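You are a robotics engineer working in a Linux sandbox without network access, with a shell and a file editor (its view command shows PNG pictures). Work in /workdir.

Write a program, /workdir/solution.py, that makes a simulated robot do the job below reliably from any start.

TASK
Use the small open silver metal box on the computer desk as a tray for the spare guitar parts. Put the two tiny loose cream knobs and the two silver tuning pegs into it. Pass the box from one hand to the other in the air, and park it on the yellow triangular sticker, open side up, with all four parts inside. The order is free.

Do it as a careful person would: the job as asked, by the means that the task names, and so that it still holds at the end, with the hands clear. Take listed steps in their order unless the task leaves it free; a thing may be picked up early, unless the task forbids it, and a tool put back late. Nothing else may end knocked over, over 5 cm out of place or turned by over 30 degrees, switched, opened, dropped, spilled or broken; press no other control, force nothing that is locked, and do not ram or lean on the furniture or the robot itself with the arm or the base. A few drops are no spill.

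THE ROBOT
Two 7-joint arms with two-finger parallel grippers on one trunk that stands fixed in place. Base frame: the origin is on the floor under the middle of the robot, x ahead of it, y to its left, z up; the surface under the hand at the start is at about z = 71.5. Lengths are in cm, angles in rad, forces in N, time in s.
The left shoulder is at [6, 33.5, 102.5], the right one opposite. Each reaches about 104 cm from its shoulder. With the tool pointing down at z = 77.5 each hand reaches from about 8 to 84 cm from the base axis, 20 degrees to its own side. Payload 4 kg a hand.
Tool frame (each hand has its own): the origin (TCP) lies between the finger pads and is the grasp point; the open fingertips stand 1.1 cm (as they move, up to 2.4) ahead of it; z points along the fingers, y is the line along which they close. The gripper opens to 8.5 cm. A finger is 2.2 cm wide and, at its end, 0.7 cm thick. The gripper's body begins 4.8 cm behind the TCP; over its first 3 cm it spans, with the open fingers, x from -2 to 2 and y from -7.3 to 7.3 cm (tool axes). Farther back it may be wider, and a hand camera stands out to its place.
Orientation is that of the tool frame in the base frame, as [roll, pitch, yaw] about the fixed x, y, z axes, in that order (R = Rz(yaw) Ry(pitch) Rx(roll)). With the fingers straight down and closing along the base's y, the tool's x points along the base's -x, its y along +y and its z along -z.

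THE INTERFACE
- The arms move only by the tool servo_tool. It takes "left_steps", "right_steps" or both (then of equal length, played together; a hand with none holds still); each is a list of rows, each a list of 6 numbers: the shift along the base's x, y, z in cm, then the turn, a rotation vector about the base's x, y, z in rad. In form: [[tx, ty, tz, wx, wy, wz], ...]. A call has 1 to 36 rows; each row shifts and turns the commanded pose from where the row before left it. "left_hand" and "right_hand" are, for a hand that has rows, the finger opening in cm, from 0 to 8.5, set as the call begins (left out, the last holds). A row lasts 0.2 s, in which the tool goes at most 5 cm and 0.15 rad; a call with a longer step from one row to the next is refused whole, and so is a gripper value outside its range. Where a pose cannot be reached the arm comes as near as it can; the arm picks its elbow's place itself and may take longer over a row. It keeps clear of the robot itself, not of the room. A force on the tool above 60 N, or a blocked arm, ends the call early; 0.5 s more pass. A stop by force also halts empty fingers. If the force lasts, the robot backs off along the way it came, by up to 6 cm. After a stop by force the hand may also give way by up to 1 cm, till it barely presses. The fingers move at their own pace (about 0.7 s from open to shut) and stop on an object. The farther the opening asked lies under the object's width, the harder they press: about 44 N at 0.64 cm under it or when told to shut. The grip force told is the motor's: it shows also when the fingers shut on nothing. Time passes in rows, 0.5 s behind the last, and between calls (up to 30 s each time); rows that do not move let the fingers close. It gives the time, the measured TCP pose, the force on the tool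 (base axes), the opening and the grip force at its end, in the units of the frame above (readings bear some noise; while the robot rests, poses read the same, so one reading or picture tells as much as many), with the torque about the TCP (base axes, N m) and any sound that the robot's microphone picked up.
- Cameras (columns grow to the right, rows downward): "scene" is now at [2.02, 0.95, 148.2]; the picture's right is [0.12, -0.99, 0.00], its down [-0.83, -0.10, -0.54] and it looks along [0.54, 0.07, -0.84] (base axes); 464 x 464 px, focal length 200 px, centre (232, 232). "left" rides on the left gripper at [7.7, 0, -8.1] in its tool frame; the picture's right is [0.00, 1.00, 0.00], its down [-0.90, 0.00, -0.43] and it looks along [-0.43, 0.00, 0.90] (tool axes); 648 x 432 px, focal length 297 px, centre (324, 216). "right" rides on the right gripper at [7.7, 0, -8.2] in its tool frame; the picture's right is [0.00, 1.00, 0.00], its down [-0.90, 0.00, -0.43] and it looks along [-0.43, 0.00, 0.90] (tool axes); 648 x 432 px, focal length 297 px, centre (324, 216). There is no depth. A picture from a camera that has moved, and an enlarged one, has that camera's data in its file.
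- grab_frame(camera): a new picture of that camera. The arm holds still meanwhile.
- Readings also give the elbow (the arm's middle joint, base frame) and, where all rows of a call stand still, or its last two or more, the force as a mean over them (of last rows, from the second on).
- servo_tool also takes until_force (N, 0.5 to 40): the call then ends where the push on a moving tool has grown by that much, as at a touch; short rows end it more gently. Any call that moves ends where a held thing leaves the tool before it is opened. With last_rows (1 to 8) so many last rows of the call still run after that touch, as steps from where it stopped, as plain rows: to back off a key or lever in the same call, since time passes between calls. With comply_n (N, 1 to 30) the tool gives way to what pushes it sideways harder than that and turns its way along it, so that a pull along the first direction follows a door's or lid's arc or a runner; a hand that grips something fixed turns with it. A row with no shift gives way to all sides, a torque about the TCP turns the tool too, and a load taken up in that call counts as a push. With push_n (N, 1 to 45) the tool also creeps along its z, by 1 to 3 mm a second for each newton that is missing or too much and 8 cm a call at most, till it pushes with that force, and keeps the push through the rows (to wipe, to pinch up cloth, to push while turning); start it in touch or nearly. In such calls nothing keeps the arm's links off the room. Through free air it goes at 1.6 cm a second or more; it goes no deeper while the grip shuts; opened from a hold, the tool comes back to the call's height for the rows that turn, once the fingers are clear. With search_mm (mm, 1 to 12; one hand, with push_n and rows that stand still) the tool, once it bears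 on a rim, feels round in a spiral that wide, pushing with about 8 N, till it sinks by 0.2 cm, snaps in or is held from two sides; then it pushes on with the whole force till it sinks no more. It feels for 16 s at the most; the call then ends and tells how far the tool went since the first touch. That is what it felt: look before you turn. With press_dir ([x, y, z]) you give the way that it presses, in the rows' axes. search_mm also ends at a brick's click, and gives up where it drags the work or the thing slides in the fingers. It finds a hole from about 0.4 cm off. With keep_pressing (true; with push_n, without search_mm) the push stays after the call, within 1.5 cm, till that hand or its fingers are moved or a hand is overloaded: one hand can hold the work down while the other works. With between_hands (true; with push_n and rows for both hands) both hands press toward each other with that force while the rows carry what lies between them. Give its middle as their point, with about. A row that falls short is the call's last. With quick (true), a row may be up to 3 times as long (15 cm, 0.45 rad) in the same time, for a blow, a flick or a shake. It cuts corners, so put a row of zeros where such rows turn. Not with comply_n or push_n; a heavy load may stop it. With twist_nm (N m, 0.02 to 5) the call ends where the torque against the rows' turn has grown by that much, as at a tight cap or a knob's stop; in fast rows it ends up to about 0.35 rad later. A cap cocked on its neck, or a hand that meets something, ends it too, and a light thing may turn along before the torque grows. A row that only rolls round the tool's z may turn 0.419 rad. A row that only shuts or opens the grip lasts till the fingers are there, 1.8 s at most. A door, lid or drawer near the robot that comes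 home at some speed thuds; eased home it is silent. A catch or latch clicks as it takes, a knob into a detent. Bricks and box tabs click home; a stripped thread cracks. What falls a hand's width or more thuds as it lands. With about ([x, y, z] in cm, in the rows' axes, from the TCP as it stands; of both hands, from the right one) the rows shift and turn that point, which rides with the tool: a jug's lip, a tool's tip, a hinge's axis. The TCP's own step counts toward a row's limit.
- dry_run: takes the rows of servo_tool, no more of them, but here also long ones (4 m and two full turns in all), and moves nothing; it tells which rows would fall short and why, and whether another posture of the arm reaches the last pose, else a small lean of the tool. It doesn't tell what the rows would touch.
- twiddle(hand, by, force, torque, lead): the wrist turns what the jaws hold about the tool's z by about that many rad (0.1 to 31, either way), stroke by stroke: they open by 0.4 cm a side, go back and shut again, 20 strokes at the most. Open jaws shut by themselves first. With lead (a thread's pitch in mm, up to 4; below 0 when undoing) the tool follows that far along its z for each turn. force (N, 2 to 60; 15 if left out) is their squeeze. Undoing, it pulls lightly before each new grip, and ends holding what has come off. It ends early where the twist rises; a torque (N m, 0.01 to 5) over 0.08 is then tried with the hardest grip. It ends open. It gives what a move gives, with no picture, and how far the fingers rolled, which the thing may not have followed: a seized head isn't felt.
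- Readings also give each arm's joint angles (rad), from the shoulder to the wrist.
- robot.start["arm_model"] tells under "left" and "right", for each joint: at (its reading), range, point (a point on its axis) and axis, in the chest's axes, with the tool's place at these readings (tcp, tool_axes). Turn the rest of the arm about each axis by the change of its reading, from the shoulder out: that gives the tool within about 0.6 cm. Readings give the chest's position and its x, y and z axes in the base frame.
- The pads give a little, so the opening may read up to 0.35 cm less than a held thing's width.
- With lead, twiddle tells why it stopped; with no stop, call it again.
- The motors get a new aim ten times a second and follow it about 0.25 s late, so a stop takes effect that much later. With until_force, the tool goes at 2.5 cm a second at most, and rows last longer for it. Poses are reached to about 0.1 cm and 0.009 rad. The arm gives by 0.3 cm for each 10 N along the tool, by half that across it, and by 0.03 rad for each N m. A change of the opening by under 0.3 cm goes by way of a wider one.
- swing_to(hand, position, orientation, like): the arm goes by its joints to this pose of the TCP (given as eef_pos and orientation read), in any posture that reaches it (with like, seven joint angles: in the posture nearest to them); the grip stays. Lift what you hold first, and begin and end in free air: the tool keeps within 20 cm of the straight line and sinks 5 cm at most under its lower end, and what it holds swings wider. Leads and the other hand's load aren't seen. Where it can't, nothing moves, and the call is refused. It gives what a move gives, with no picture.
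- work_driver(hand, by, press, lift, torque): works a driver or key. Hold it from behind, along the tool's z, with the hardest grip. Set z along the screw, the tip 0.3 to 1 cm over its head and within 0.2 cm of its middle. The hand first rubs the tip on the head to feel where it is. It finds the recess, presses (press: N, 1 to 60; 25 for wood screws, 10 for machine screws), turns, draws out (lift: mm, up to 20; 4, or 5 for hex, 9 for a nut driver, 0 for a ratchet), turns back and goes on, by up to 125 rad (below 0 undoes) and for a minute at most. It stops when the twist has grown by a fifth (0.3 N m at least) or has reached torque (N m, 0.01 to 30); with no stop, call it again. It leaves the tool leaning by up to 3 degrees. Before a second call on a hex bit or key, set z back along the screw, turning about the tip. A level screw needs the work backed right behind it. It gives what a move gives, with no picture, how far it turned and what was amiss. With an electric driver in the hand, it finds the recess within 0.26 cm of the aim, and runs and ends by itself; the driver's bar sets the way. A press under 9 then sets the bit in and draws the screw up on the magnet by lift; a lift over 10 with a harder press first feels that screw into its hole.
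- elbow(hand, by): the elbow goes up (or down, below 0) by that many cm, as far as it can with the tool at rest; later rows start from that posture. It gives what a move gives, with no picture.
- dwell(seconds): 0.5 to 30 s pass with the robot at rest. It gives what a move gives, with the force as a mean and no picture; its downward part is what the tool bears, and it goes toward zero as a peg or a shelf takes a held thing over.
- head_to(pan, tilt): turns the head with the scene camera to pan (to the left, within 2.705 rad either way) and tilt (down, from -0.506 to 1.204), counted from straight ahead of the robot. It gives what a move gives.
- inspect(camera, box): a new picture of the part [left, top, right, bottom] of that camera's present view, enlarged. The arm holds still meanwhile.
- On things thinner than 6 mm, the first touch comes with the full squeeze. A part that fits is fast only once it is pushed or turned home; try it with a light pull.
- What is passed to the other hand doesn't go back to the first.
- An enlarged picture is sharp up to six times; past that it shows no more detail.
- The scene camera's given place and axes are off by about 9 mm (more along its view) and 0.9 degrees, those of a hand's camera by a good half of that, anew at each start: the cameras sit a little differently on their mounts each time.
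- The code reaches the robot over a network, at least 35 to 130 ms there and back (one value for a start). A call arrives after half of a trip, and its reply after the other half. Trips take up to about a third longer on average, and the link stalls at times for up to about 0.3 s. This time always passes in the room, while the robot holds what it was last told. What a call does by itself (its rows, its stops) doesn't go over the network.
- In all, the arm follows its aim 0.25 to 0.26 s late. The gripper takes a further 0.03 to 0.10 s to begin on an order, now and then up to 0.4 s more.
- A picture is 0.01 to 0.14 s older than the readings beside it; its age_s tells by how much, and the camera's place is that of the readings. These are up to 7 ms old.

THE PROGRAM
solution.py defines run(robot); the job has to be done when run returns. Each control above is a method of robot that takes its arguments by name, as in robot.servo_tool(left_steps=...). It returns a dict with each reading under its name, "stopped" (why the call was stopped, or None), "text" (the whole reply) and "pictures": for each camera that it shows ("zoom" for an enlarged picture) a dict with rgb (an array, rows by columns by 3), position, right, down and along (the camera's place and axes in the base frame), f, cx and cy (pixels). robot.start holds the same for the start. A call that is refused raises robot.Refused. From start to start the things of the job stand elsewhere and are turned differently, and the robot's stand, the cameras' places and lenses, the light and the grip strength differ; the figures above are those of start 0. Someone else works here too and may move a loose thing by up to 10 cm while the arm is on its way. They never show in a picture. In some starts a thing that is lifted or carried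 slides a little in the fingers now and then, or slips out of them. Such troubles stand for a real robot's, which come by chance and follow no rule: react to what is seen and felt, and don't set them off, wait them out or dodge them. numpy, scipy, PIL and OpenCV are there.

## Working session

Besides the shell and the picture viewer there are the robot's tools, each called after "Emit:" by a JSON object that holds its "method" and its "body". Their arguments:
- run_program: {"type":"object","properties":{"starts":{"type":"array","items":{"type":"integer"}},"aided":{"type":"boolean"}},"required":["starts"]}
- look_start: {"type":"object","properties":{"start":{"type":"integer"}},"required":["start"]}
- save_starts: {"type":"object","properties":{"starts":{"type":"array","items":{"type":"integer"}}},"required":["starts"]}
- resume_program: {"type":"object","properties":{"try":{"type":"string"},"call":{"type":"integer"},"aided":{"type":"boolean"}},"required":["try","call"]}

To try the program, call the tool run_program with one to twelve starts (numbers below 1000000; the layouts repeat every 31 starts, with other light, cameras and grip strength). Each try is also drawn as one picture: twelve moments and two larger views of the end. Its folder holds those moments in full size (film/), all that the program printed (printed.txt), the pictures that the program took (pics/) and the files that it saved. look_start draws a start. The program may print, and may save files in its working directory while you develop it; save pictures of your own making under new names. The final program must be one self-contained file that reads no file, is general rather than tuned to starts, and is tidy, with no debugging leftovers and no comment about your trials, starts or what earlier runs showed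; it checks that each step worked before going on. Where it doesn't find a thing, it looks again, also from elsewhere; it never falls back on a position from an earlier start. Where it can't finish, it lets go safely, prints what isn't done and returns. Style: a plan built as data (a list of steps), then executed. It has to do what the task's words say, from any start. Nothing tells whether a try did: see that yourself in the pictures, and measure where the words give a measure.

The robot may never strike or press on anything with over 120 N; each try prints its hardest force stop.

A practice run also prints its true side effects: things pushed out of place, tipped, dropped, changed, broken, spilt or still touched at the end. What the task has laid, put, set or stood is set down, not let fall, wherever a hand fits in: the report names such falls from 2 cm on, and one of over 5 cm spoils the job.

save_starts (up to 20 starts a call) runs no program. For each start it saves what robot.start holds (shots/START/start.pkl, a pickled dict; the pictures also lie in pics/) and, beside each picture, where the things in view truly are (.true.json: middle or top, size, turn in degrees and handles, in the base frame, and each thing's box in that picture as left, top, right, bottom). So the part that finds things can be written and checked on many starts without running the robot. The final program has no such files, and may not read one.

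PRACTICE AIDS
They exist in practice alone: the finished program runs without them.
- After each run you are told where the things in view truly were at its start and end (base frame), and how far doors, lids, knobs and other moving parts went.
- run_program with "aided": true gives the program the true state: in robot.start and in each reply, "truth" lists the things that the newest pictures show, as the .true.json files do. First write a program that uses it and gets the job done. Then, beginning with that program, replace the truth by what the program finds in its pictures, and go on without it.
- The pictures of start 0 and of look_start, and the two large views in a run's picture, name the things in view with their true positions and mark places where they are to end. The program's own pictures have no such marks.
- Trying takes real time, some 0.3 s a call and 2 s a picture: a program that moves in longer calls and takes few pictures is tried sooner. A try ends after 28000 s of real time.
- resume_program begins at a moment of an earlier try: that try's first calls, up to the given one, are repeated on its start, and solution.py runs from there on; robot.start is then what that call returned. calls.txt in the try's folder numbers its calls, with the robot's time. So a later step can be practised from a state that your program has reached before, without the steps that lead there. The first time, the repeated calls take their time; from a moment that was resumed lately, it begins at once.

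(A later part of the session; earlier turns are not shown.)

View /tmp/m1.png

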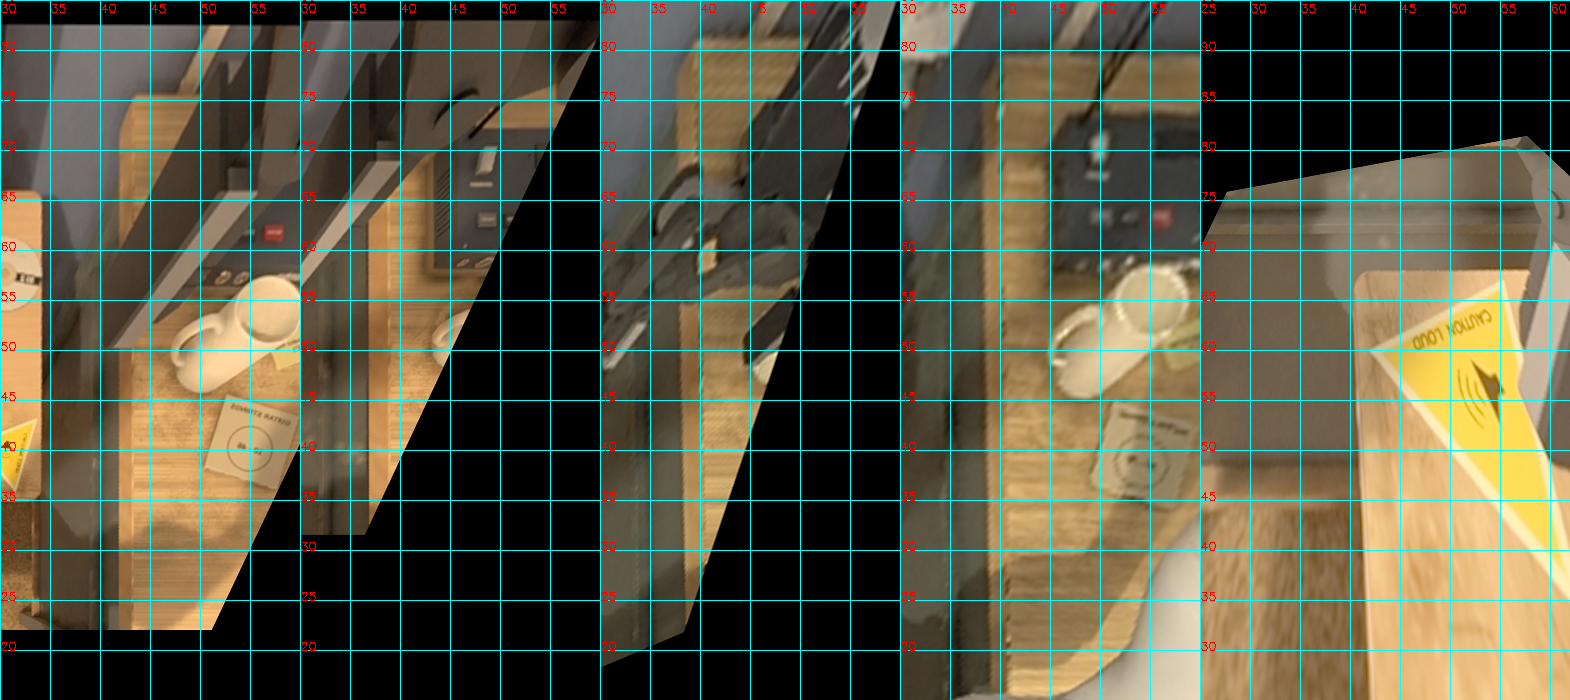

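```bash
mkdir -p /workdir/src && cd /workdir/src && cat > 10_head.py <<'E'
"""Pass the metal box from hand to hand, park it on the sticker and fill it with the guitar parts.

Lengths are in cm. Poses are 4 x 4 matrices in the base frame. The desk frame has its origin on the
desk top, at the middle of the front edge's left corner, with x away from the robot and z up.
"""
import itertools
from dataclasses import dataclass, field

import cv2
import numpy as np
from scipy import ndimage
from scipy.optimize import least_squares, minimize
from scipy.spatial.transform import Rotation

HANDS = ("left", "right")
OTHER = {"left": "right", "right": "left"}
UP = np.array([0.0, 0.0, 1.0])


class Trouble(Exception):
    """A step did not work; it may be tried again."""


class Slipped(Trouble):
    """The held thing has left the fingers."""


# ---------------------------------------------------------------- poses

def pose(position=(0, 0, 0), axes=None):
    matrix = np.eye(4)
    matrix[:3, 3] = position
    if axes is not None:
        matrix[:3, :3] = axes
    return matrix


def about_z(degrees):
    return Rotation.from_euler("z", degrees, degrees=True).as_matrix()


def aim(azimuth, tilt, flipped=False):
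    """Tool axes with the fingers leaning `tilt` degrees towards `azimuth` and closing level.

    The hand camera is on the lower side, or on the upper side when flipped.
    """
    a, t = np.radians([azimuth, tilt])
    z = np.array([np.sin(t) * np.cos(a), np.sin(t) * np.sin(a), -np.cos(t)])
    y = np.array([-np.sin(a), np.cos(a), 0.0]) * (-1 if flipped else 1)
    return np.column_stack([np.cross(y, z), y, z])


def carry(frames, points):
    """Points given in a frame (or in each of several frames), in the outer frame."""
    points = np.asarray(points, float)
    if frames.ndim == 2:
        return points @ frames[:3, :3].T + frames[:3, 3]
    return points @ frames[:, :3, :3].transpose(0, 2, 1) + frames[:, None, :3, 3]


def shifted(frames, shift):
    moved = np.array(frames, float)
    moved[..., :3, 3] += shift
    return moved


def backed(frames, distance):
    """Tool poses drawn back along their fingers."""
    return shifted(frames, -distance * frames[..., :3, 2])


def gap(a, b):
    """The shift and the turn (a rotation vector) from pose a to pose b."""
    return b[:3, 3] - a[:3, 3], Rotation.from_matrix(b[:3, :3] @ a[:3, :3].T).as_rotvec()


def unit(vectors):
    return vectors / np.maximum(np.linalg.norm(vectors, axis=-1, keepdims=True), 1e-9)


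def heading(vector):
    return np.degrees(np.arctan2(vector[1], vector[0]))


def lean(frame):
    """How far a frame's z is from upright, in degrees."""
    return np.degrees(np.arccos(np.clip(frame[2, 2], -1, 1)))


E
cat > 20_world.py <<'E'
# ---------------------------------------------------------------- shapes

@dataclass
class Solid:
    """A box, or an upright cylinder, swollen by `pad`."""
    frame: np.ndarray
    half: tuple
    pad: float = 0.0
    round: bool = False

    def within(self, frame):
        return Solid(frame @ self.frame, self.half, self.pad, self.round)


def block(xs, ys, zs):
    spans = np.array([xs, ys, zs], float)
    return Solid(pose(spans.mean(1)), tuple(np.diff(spans)[:, 0] / 2))


def drum(x, y, zs, radius):
    return Solid(pose((x, y, np.mean(zs))), (radius, radius, (zs[1] - zs[0]) / 2), round=True)


def rod(a, b, radius):
    a, b = np.array(a, float), np.array(b, float)
    axes = Rotation.align_vectors([b - a], [UP])[0].as_matrix()
    return Solid(pose((a + b) / 2, axes), (0, 0, np.linalg.norm(b - a) / 2), radius)


class Obstacles:
    """Signed distances to a set of solids."""

    def __init__(self, solids):
        self.solids = list(solids)
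        inverse = np.linalg.inv([s.frame for s in self.solids]).astype(np.float32)
        self.axes = inverse[:, :3, :3].transpose(1, 0, 2)
        self.origin = inverse[:, :3, 3].T[:, :, None]
        self.half = np.float32([s.half for s in self.solids]).T[:, :, None]
        self.pad = np.float32([s.pad for s in self.solids])[:, None]
        self.round = np.array([s.round for s in self.solids])

    def distance(self, points):
        flat = np.asarray(points, np.float32).reshape(-1, 3)
        nearest = np.empty(len(flat), np.float32)
        for i in range(0, len(flat), 2000):
            local = np.abs(self.axes @ flat[i:i + 2000].T + self.origin)
            local[0, self.round] = np.hypot(local[0, self.round], local[1, self.round])
            local -= self.half
            local[1, self.round] = -1e3
            outside = np.sqrt((np.maximum(local, 0) ** 2).sum(0))
            nearest[i:i + 2000] = (outside + np.minimum(local.max(0), 0) - self.pad).min(0)
        return nearest.reshape(np.shape(points)[:-1])

    def clearance(self, frames, balls):
        """The least gap of balls (rows of x, y, z, radius) that ride on each of the frames."""
        return (self.distance(carry(frames, balls[:, :3])) - balls[:, 3]).min(-1)


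# The furniture, in the desk frame. The monitor frame lies under the front of the square screen.
DESK_DEPTH, DESK_WIDTH = 50.0, 94.0
RISER_TOP, FOOT_TOP = 8.5, 9.9
STAND_FOOT = (8.0, -79.7, 8.0)
MONITOR = pose((26.4, -83.4, 0), about_z(-36))
KEYBOARD = pose((18.2, -33.3, 0), about_z(1.8))
DESK_TOP = block((0, DESK_DEPTH), (-DESK_WIDTH, 0), (-30, 0))
RISER = block((20.5, 52), (-93.5, -56.3), (6.5, RISER_TOP))
MONITOR_FOOT = block((-4.3, 12), (5.8, 23.8), (RISER_TOP, FOOT_TOP)).within(MONITOR)
FURNITURE = [
    DESK_TOP, RISER, MONITOR_FOOT,
    block((-0.5, 21), (-23, 23), (0, 3.0)).within(KEYBOARD),
    drum(22.5, -58.5, (0, 7), 1.6),                                     # riser leg
    drum(26, -66, (0, 4), 3),                                           # what lies under the riser
    block((-5.5, -4.3), (8.5, 21), (RISER_TOP, 9.3)).within(MONITOR),   # pen
    block((-0.2, 5), (-3, 33.3), (14.7, 45.2)).within(MONITOR),         # square screen
    block((3, 7), (10, 20), (FOOT_TOP, 15)).within(MONITOR),            # its neck
    block((-6, 8), (18, 26), (27.5, 46.5)).within(MONITOR),             # headphones
    block((37.5, 44), (-54.5, -12), (0, 32.5)),                         # wide screen
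    drum(27.2, -90.5, (RISER_TOP, 19), 3.2),                            # can
    drum(33, -87.5, (RISER_TOP, 15), 2.8),                              # cup
    drum(*STAND_FOOT[:2], (0, 1.3), STAND_FOOT[2]),
    block((-3, 3.5), (-80, -77.5), (-6, 4)),                            # clamp
    rod((8, -79.7, 0), (8, -79.7, 32), 1.7),                            # stand
    rod((6.5, -79.7, 32.4), (9.5, -79.7, 32.4), 2.6),                   # hinge
    rod((9, -79.7, 32.4), (9, -47.8, 16.5), 1.3),                       # boom
    rod((9, -60.5, 23), (12, -59.7, 23.5), 1.2),                        # its thumb screw
    rod((9, -47.5, 16.5), (8.4, -45.5, 11), 1.0),                       # microphone clip
    rod((8.2, -42.6, 11.4), (8.2, -38.2, 27.9), 2.8),                   # microphone
    rod((8.3, -43.5, 9), (8.3, -46.5, 5.3), 0.4),                       # loop hanging from it
    block((-120, 70), (9, 90), (-70, 7)),                               # bench on the left
    block((8, 70), (15, 90), (7, 19)),                                  # things on it
    block((3, 70), (-160, -96), (-70, 24)),                             # stack on the right
    block((53, 70), (-160, 90), (-70, 150)),                            # wall
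]
TRUNK = [
    block((-14, 18.5), (-44, 44), (80, 89.6)),
    rod((-2, 0, 0), (-2, 0, 140), 5),
    rod((0, 0, 146), (0, 0, 152), 9),
    rod((6, 33, 90), (6, 33, 101), 5),
    rod((6, -33, 90), (6, -33, 101), 5),
]

# The things of the job. Each frame lies under the thing's middle, with x along its length.
BOX_LENGTH, BOX_WIDTH, BOX_HEIGHT, WALL = 12.0, 6.6, 3.6, 0.25
BOX_WALLS = [block((-BOX_LENGTH / 2, BOX_LENGTH / 2), sorted((s * BOX_WIDTH / 2, s * (BOX_WIDTH / 2 - WALL))),
                   (0, BOX_HEIGHT)) for s in (-1, 1)]
BOX_WALLS += [block(sorted((s * BOX_LENGTH / 2, s * (BOX_LENGTH / 2 - WALL))), (-BOX_WIDTH / 2, BOX_WIDTH / 2),
                    (0, BOX_HEIGHT)) for s in (-1, 1)]
SHAPES = {
    "box": BOX_WALLS + [block((-BOX_LENGTH / 2, BOX_LENGTH / 2), (-BOX_WIDTH / 2, BOX_WIDTH / 2), (0, WALL))],
    "knob": [drum(0, 0, (0, 0.4), 0.75), drum(0, 0, (0.4, 1.8), 0.55)],
    "peg": [block((-2.15, 0.05), (-0.85, 0.85), (0, 1.1)), block((0, 1.1), (-0.3, 0.3), (0.3, 0.9)),
            block((1.05, 2.15), (-0.9, 0.9), (0, 1.2)), drum(-1.05, 0, (1.1, 3.0), 0.3)],
}


def outline_points(solid):
    """The corners of a block, or points round both ends of a drum."""
    if solid.round:
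        ring = np.radians(np.arange(0, 360, 30))
        signs = [(np.cos(a), np.sin(a), s) for a in ring for s in (-1, 1)]
    else:
        signs = list(itertools.product((-1, 1), repeat=3))
    return carry(solid.frame, np.array(signs) * solid.half)


@dataclass(eq=False)
class Thing:
    kind: str
    frame: np.ndarray

    @property
    def place(self):
        return self.frame[:3, 3]

    def solids(self):
        return [s.within(self.frame) for s in SHAPES[self.kind]]

    def balls(self):
        """Points on the thing's surface as balls without a radius, in its own frame."""
        if self.kind == "box":
            steps = np.linspace(-1, 1, 5)
            points = np.array([(x, y, z) for x in steps for y in steps[::2] for z in (0, 1)], float)
            points *= (BOX_LENGTH / 2, BOX_WIDTH / 2, BOX_HEIGHT)
        else:
            points = np.vstack([outline_points(s)[::3 if s.round else 1] for s in SHAPES[self.kind]])
        return np.column_stack([points, np.zeros(len(points))])


# ---------------------------------------------------------------- the hand and the arm

PAD_HALF, PAD_THICK = 1.1, 0.65
HAND_BODY = np.array([
    (0, 0, -27, 5.8), (0, 0, -23, 5.2), (0, 0, -19, 4.7), (0, 0, -16, 4.5), (0, 0, -13.5, 4.4), (0, 0, -11.3, 4.2),
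    (0, 1.8, -7.4, 2.7), (0, -1.8, -7.4, 2.7), (-4.1, 0, -9.7, 2.4), (-4.1, 0, -11.6, 2.4),
    (8.3, 0.6, -10.1, 2.2), (8.3, -0.6, -10.1, 2.2), (5.5, 0, -11.5, 1.3),
    (5.8, 2.7, -15.5, 3.1), (5.8, 0, -15.5, 3.1), (5.8, -2.7, -15.5, 3.1)])


def tip_reach(opening):
    """How far the fingertips stand ahead of the TCP."""
    return np.interp(opening, (0, 1.5, 3.5, 5, 6.6, 7.6, 8.5), (2.4, 2.4, 2.3, 2.1, 1.75, 1.45, 1.1))


def finger_balls(opening, fine=True):
    """Both fingers with their links, as balls in the tool frame."""
    tip, inner = tip_reach(opening), opening / 2
    across = np.linspace(-PAD_HALF, PAD_HALF, 5 if fine else 2)
    balls = [(x, inner + y, tip - back, 0) for x in across
             for y, backs in ((0, (0, 0.6, 1.2, 1.9, 2.7)), (PAD_THICK, (0,)), (2 * PAD_THICK, (0.7, 1.3, 2, 2.7, 3.4)))
             for back in (backs if fine else backs[:1])]
    knuckle = np.array([inner + 2.45, tip - 4.9])
    elbow = np.array([np.interp(opening, (0, 3.5, 8.5), (5.6, 6.0, 6.3)), np.interp(opening, (0, 8.5), (-7, -9))])
    for x in (-0.9, 0, 0.9):
        balls += [(x, *(knuckle + share * (elbow - knuckle)), 0.85) for share in (0, 0.25, 0.5, 0.75, 1)]
        balls += [(1.45 * x, inner + 0.8, tip - 4.5, 0.75), (1.45 * x, inner / 2 + 1.0, tip / 2 - 6.3, 0.8)]
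    balls = np.array(balls)
    return np.vstack([balls, balls * (1, -1, 1, 1)])


def hand_balls(opening, fine=True):
    return np.vstack([HAND_BODY, finger_balls(opening, fine)])


class Arm:
    """Kinematics of one arm, from the model that the robot tells."""
    LINKS = ((1, 3, np.linspace(0.45, 0.85, 3), 6.5), (3, 5, np.zeros(1), 8.0),
             (3, 5, np.linspace(0.2, 0.8, 4), 5.8), (3, 5, np.ones(1), 6.5))

    def __init__(self, start, hand):
        model = start["arm_model"][hand]
        chest = pose(start["chest position"], np.array(start["chest axes"]).T)
        self.rest = np.array(model["at"])
        self.low, self.high = np.array(model["range"]).T
        self.points = carry(chest, model["point"])
        self.axes = unit(np.array(model["axis"]) @ chest[:3, :3].T)
        self.tool = chest @ pose(model["tcp"], Rotation.from_matrix(np.array(model["tool_axes"]).T).as_matrix())
        self.cross = np.array([np.cross(np.eye(3), axis) for axis in self.axes])
        tool, points, axes = (v[0] for v in self.forward(np.zeros(7)))
        self.shoulder, self.straight = points[1], tool[:3, :3]
        self.upper, self.lower = points[3, 2] - points[1, 2], points[5, 2] - points[3, 2]
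        self.wrist = tool[2, 3] - points[5, 2]
        self.signs = np.sign(axes.sum(1))

    def forward(self, joints):
        """Tool poses, and a point and the direction of each joint axis, for rows of joint angles."""
        turn = (np.atleast_2d(joints) - self.rest)[:, :, None, None]
        spins = np.eye(3) + np.sin(turn) * self.cross + (1 - np.cos(turn)) * (self.cross @ self.cross)
        link = np.tile(np.eye(4), (len(turn), 1, 1))
        points, axes = np.empty((2, len(turn), 7, 3))
        for j in range(7):
            points[:, j] = link[:, :3, :3] @ self.points[j] + link[:, :3, 3]
            axes[:, j] = link[:, :3, :3] @ self.axes[j]
            link[:, :3, :3] = link[:, :3, :3] @ spins[:, j]
            link[:, :3, 3] = points[:, j] - link[:, :3, :3] @ self.points[j]
        return link @ self.tool, points, axes

    def follow(self, joints, targets, rounds=6):
        """The joint angles nearest to the given ones that reach the targets, and whether they do."""
        joints = np.array(np.atleast_2d(joints), float)
        for _ in range(rounds):
            tools, points, axes = self.forward(joints)
            turn = Rotation.from_matrix(targets[..., :3, :3] @ tools[:, :3, :3].transpose(0, 2, 1)).as_rotvec()
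            error = np.hstack([(targets[..., :3, 3] - tools[:, :3, 3]) / 30, turn])
            rates = np.concatenate([np.cross(axes, tools[:, None, :3, 3] - points) / 30, axes], 2)
            step = rates @ np.linalg.solve(rates.transpose(0, 2, 1) @ rates + 2e-4 * np.eye(6), error[..., None])
            joints += step[..., 0] * np.minimum(1, 0.3 / (np.abs(step).max(1) + 1e-9))
        return joints, np.linalg.norm(error, axis=1) < 2e-3

    def slack(self, joints):
        """How far the joints are from their ends, the elbow from being stretched."""
        low = self.low + (0, 0, 0, 0.15, 0, 0, 0)
        return np.minimum(joints - low, self.high - joints).min(-1)

    def reaches(self, targets):
        span = np.linalg.norm(targets[..., :3, 3] - self.wrist * targets[..., :3, 2] - self.shoulder, axis=-1)
        return (span > 27) & (span < self.upper + self.lower - 0.6)

    def postures(self, target):
        """Joint angles that reach a tool pose, for a range of elbow places and both ways of each wrist."""
        if not self.reaches(target):
            return np.empty((0, 7))
        line = target[:3, 3] - self.wrist * target[:3, 2] - self.shoulder
        span = np.linalg.norm(line)
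        line = line / span
        along = (self.upper ** 2 - self.lower ** 2 + span ** 2) / (2 * span)
        side = unit(np.cross(line, UP))
        swivel = np.radians(np.arange(-100, 101, 12.5))[:, None]
        elbow = along * line + np.sqrt(self.upper ** 2 - along ** 2) * (
            np.cos(swivel) * np.cross(side, line) + np.sin(swivel) * side)
        upper, lower = unit(elbow), unit(span * line - elbow)
        hinge = unit(np.cross(upper, lower))
        upper_axes, lower_axes = (np.stack([np.cross(hinge, v), hinge, v], 2) for v in (upper, lower))
        hand_axes = lower_axes.transpose(0, 2, 1) @ target[:3, :3] @ self.straight.T
        bend = np.arccos((upper * lower).sum(1))[:, None]
        joints = np.vstack([np.hstack([self.ball_joint(upper_axes, a), bend, self.ball_joint(hand_axes, b)])
                            for a in (1, -1) for b in (1, -1)]) * self.signs
        joints, reached = self.follow(joints[self.slack(joints) > -0.05], target) if (
            self.slack(joints) > -0.05).any() else (joints[:0], np.zeros(0, bool))
        return joints[reached & (self.slack(joints) > 0.08)]

    @staticmethod
    def ball_joint(axes, way):
        """The turns about z, y and z that give these axes."""
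        return np.column_stack([np.arctan2(way * axes[:, 1, 2], way * axes[:, 0, 2]),
                                way * np.arccos(np.clip(axes[:, 2, 2], -1, 1)),
                                np.arctan2(way * axes[:, 2, 1], -way * axes[:, 2, 0])])

    def link_balls(self, points):
        """Centres and radii of balls that cover the upper arm and the forearm."""
        centres = [points[:, None, a] + shares[:, None] * (points[:, None, b] - points[:, None, a])
                   for a, b, shares, _ in self.LINKS]
        return np.concatenate(centres, 1), np.concatenate([np.full(len(s), r) for _, _, s, r in self.LINKS])

    def clearance(self, joints, balls, obstacles):
        tools, points, _ = self.forward(joints)
        centres, radii = self.link_balls(points)
        return np.minimum((obstacles.distance(centres) - radii).min(1), obstacles.clearance(tools, balls))

    def solids(self, joints, opening):
        """The arm and its hand as an obstacle to the other one."""
        (tool,), (points,), _ = self.forward(joints)
        return [rod(points[1], points[3], 6), rod(points[3], points[5], 5.5)] + hand_solids(tool, opening)


def hand_solids(tool, opening):
    tip, inner = tip_reach(opening), opening / 2
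    parts = [rod((0, 0, -31), (0, 0, -24), 5.5), drum(0, 0, (-24, -10), 4.0),
             block((-2.1, 2.1), (-7.4, 7.4), (-10, -5.5)), block((-2, 2), (-inner - 4, inner + 4), (-5.5, tip - 4)),
             block((-5.6, 0), (-1.8, 1.8), (-12.6, -8.2)), block((0, 10), (-1.7, 1.7), (-12.5, -8.2)),
             block((0, 8), (-4.8, 4.8), (-18.2, -13))]
    parts += [block((-PAD_HALF, PAD_HALF), sorted((s * inner, s * (inner + 2 * PAD_THICK))), (tip - 4, tip))
              for s in (-1, 1)]
    return [part.within(tool) for part in parts]


class PathFinder:
    """Finds a way through joint space along which `room` (of rows of joint angles) stays positive."""
    SWEEP = np.array([60, 70, 45, 50, 25, 33, 10.0])    # cm that the hand moves for a radian of each joint

    def __init__(self, arm, room, random):
        self.arm, self.room, self.random = arm, room, random

    def length(self, a, b):
        return np.linalg.norm((a - b) * self.SWEEP, axis=-1)

    def line(self, a, b, step=1.2):
        return np.linspace(a, b, int(self.length(a, b) / step) + 2)

    def free(self, a, b):
        line = self.line(a, b)
        return all(self.room(part).min() > 0 for part in (line[3::7], line) if len(part))

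    def extend(self, tree, goal, limit):
        """Grows a tree of (joints, parent) towards a goal; tells whether it grew and whether it arrived."""
        near = int(np.argmin(self.length(np.array([node for node, _ in tree]), goal)))
        line = self.line(tree[near][0], goal)
        count = 1
        while count < min(len(line), limit):
            blocked = self.room(line[count:count + 10]) <= 0
            count += int(np.argmax(blocked)) if blocked.any() else len(blocked)
            if blocked.any():
                break
        if count > 2 or count == len(line):
            tree.append((line[count - 1], near))
        return count > 2 or count == len(line), count == len(line)

    def search(self, start, goal, rounds=600):
        if self.free(start, goal):
            return [start, goal]
        trees = [[(start, None)], [(goal, None)]]
        for i in range(rounds):
            spread = self.random.choice((0.15, 0.3, 0.6)) * (1 + 2 * i / rounds)
            sample = start + self.random.uniform(-0.1, 1.1) * (goal - start) + self.random.normal(0, spread, 7)
            sample = np.clip(sample, self.arm.low + 0.1, self.arm.high - 0.1)
            mine, other = trees[i % 2], trees[1 - i % 2]
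            if self.extend(mine, sample, 21)[0] and self.extend(other, mine[-1][0], np.inf)[1]:
                return self.shorten(self.branch(trees[0])[::-1] + self.branch(trees[1])[1:])
        return None

    @staticmethod
    def branch(tree):
        nodes, index = [], len(tree) - 1
        while index is not None:
            node, index = tree[index]
            nodes.append(node)
        return nodes

    def shorten(self, path):
        for i in range(60):
            if len(path) > 2:
                a, b = sorted(self.random.choice(len(path) - 1, 2, replace=False))
                cut = [path[k] + self.random.uniform() * (path[k + 1] - path[k]) for k in (a, b)]
                if self.free(*cut):
                    path = path[:a + 1] + cut + path[b + 1:]
            if i % 20 == 19:
                kept = [0]
                while kept[-1] < len(path) - 1:
                    later = range(len(path) - 1, kept[-1] + 1, -1)
                    kept.append(next((k for k in later if self.free(path[kept[-1]], path[k])), kept[-1] + 1))
                path = [path[k] for k in kept]
        return path


E
cd /workdir/dev && cat > t8.py <<'E'
exec(open('../src/10_head.py').read()+open('../src/20_world.py').read())
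import pickle,time
np.set_printoptions(precision=2,suppress=True,linewidth=170)
st=pickle.load(open('../shots/0/start.pkl','rb')); D=pose((40,40,71.5))
ob=Obstacles([s.within(D) for s in FURNITURE]+TRUNK)
for h in HANDS:
    a=Arm(st,h); q0=np.array(st[h+'_joint angles']); T=a.forward(q0)[0][0]
    t=time.time(); Q=a.postures(T); print(h,len(Q),time.time()-t,np.abs(Q-q0).max(1).min(), a.clearance(q0,hand_balls(8.5),ob))
T=backed(pose((70.3,-34.4,83.5),aim(-70,45)),8); Q=a.postures(T); B=hand_balls(3,False); print(len(B),len(hand_balls(3)))
t=time.time(); c=a.clearance(Q,B,ob); print(c,time.time()-t)
pf=PathFinder(a,lambda q:a.clearance(q,B,ob)-1.5,np.random.default_rng(0))
q1=Q[np.argmin(pf.length(Q,q0)-100*(c>1.5))]
Q2=a.postures(pose((47,33,82),aim(55,35))); c=a.clearance(Q2,B,ob); q2=Q2[np.argmin(pf.length(Q2,q1)-100*(c>1.5))]
for s,g in[(q0,q1),(q1,q2)]:
    t=time.time(); P=pf.search(s,g); print(time.time()-t); print(np.c_[np.array(P),a.forward(np.array(P))[0][:,:3,3]])
E
python3 t8.py
```

```text
left 41 0.025455236434936523 0.18155379391762483 [7.39]
right 41 0.01933598518371582 0.023281680880367306 [8.85]
70 168
[1.72 2.72 2.72 2.72 2.72 2.72 2.72 2.72 2.72 2.72 2.72 2.72 2.72 2.72 1.69 2.72 2.72 2.72 2.72 2.72 2.72 2.72 2.72 2.72 2.72 2.72 2.72 1.81 2.72 2.72 2.72 2.72 2.72
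 2.72 2.72 2.72 1.78 2.72 2.72 2.72 2.72 2.72 2.72] 0.013710260391235352
0.008603334426879883
[[ -0.58   0.35  -1.29   1.48   0.34   1.56   2.45  40.94 -20.94 111.16]
 [  0.08   1.06  -0.76   1.19   1.39   1.6    0.92  68.37 -29.08  89.16]]
0.21580123901367188
[[  0.08   1.06  -0.76   1.19   1.39   1.6    0.92  68.37 -29.08  89.16]
 [  0.44   1.08  -0.7    1.12   1.48   1.29   1.5   71.09  -1.69  88.34]
 [  0.47   1.08  -0.74   1.14   1.49   1.19   1.61  68.99   5.36  87.34]
 [  0.62   1.19  -0.96   1.21   1.49   0.75   2.19  47.    33.    82.  ]]
```

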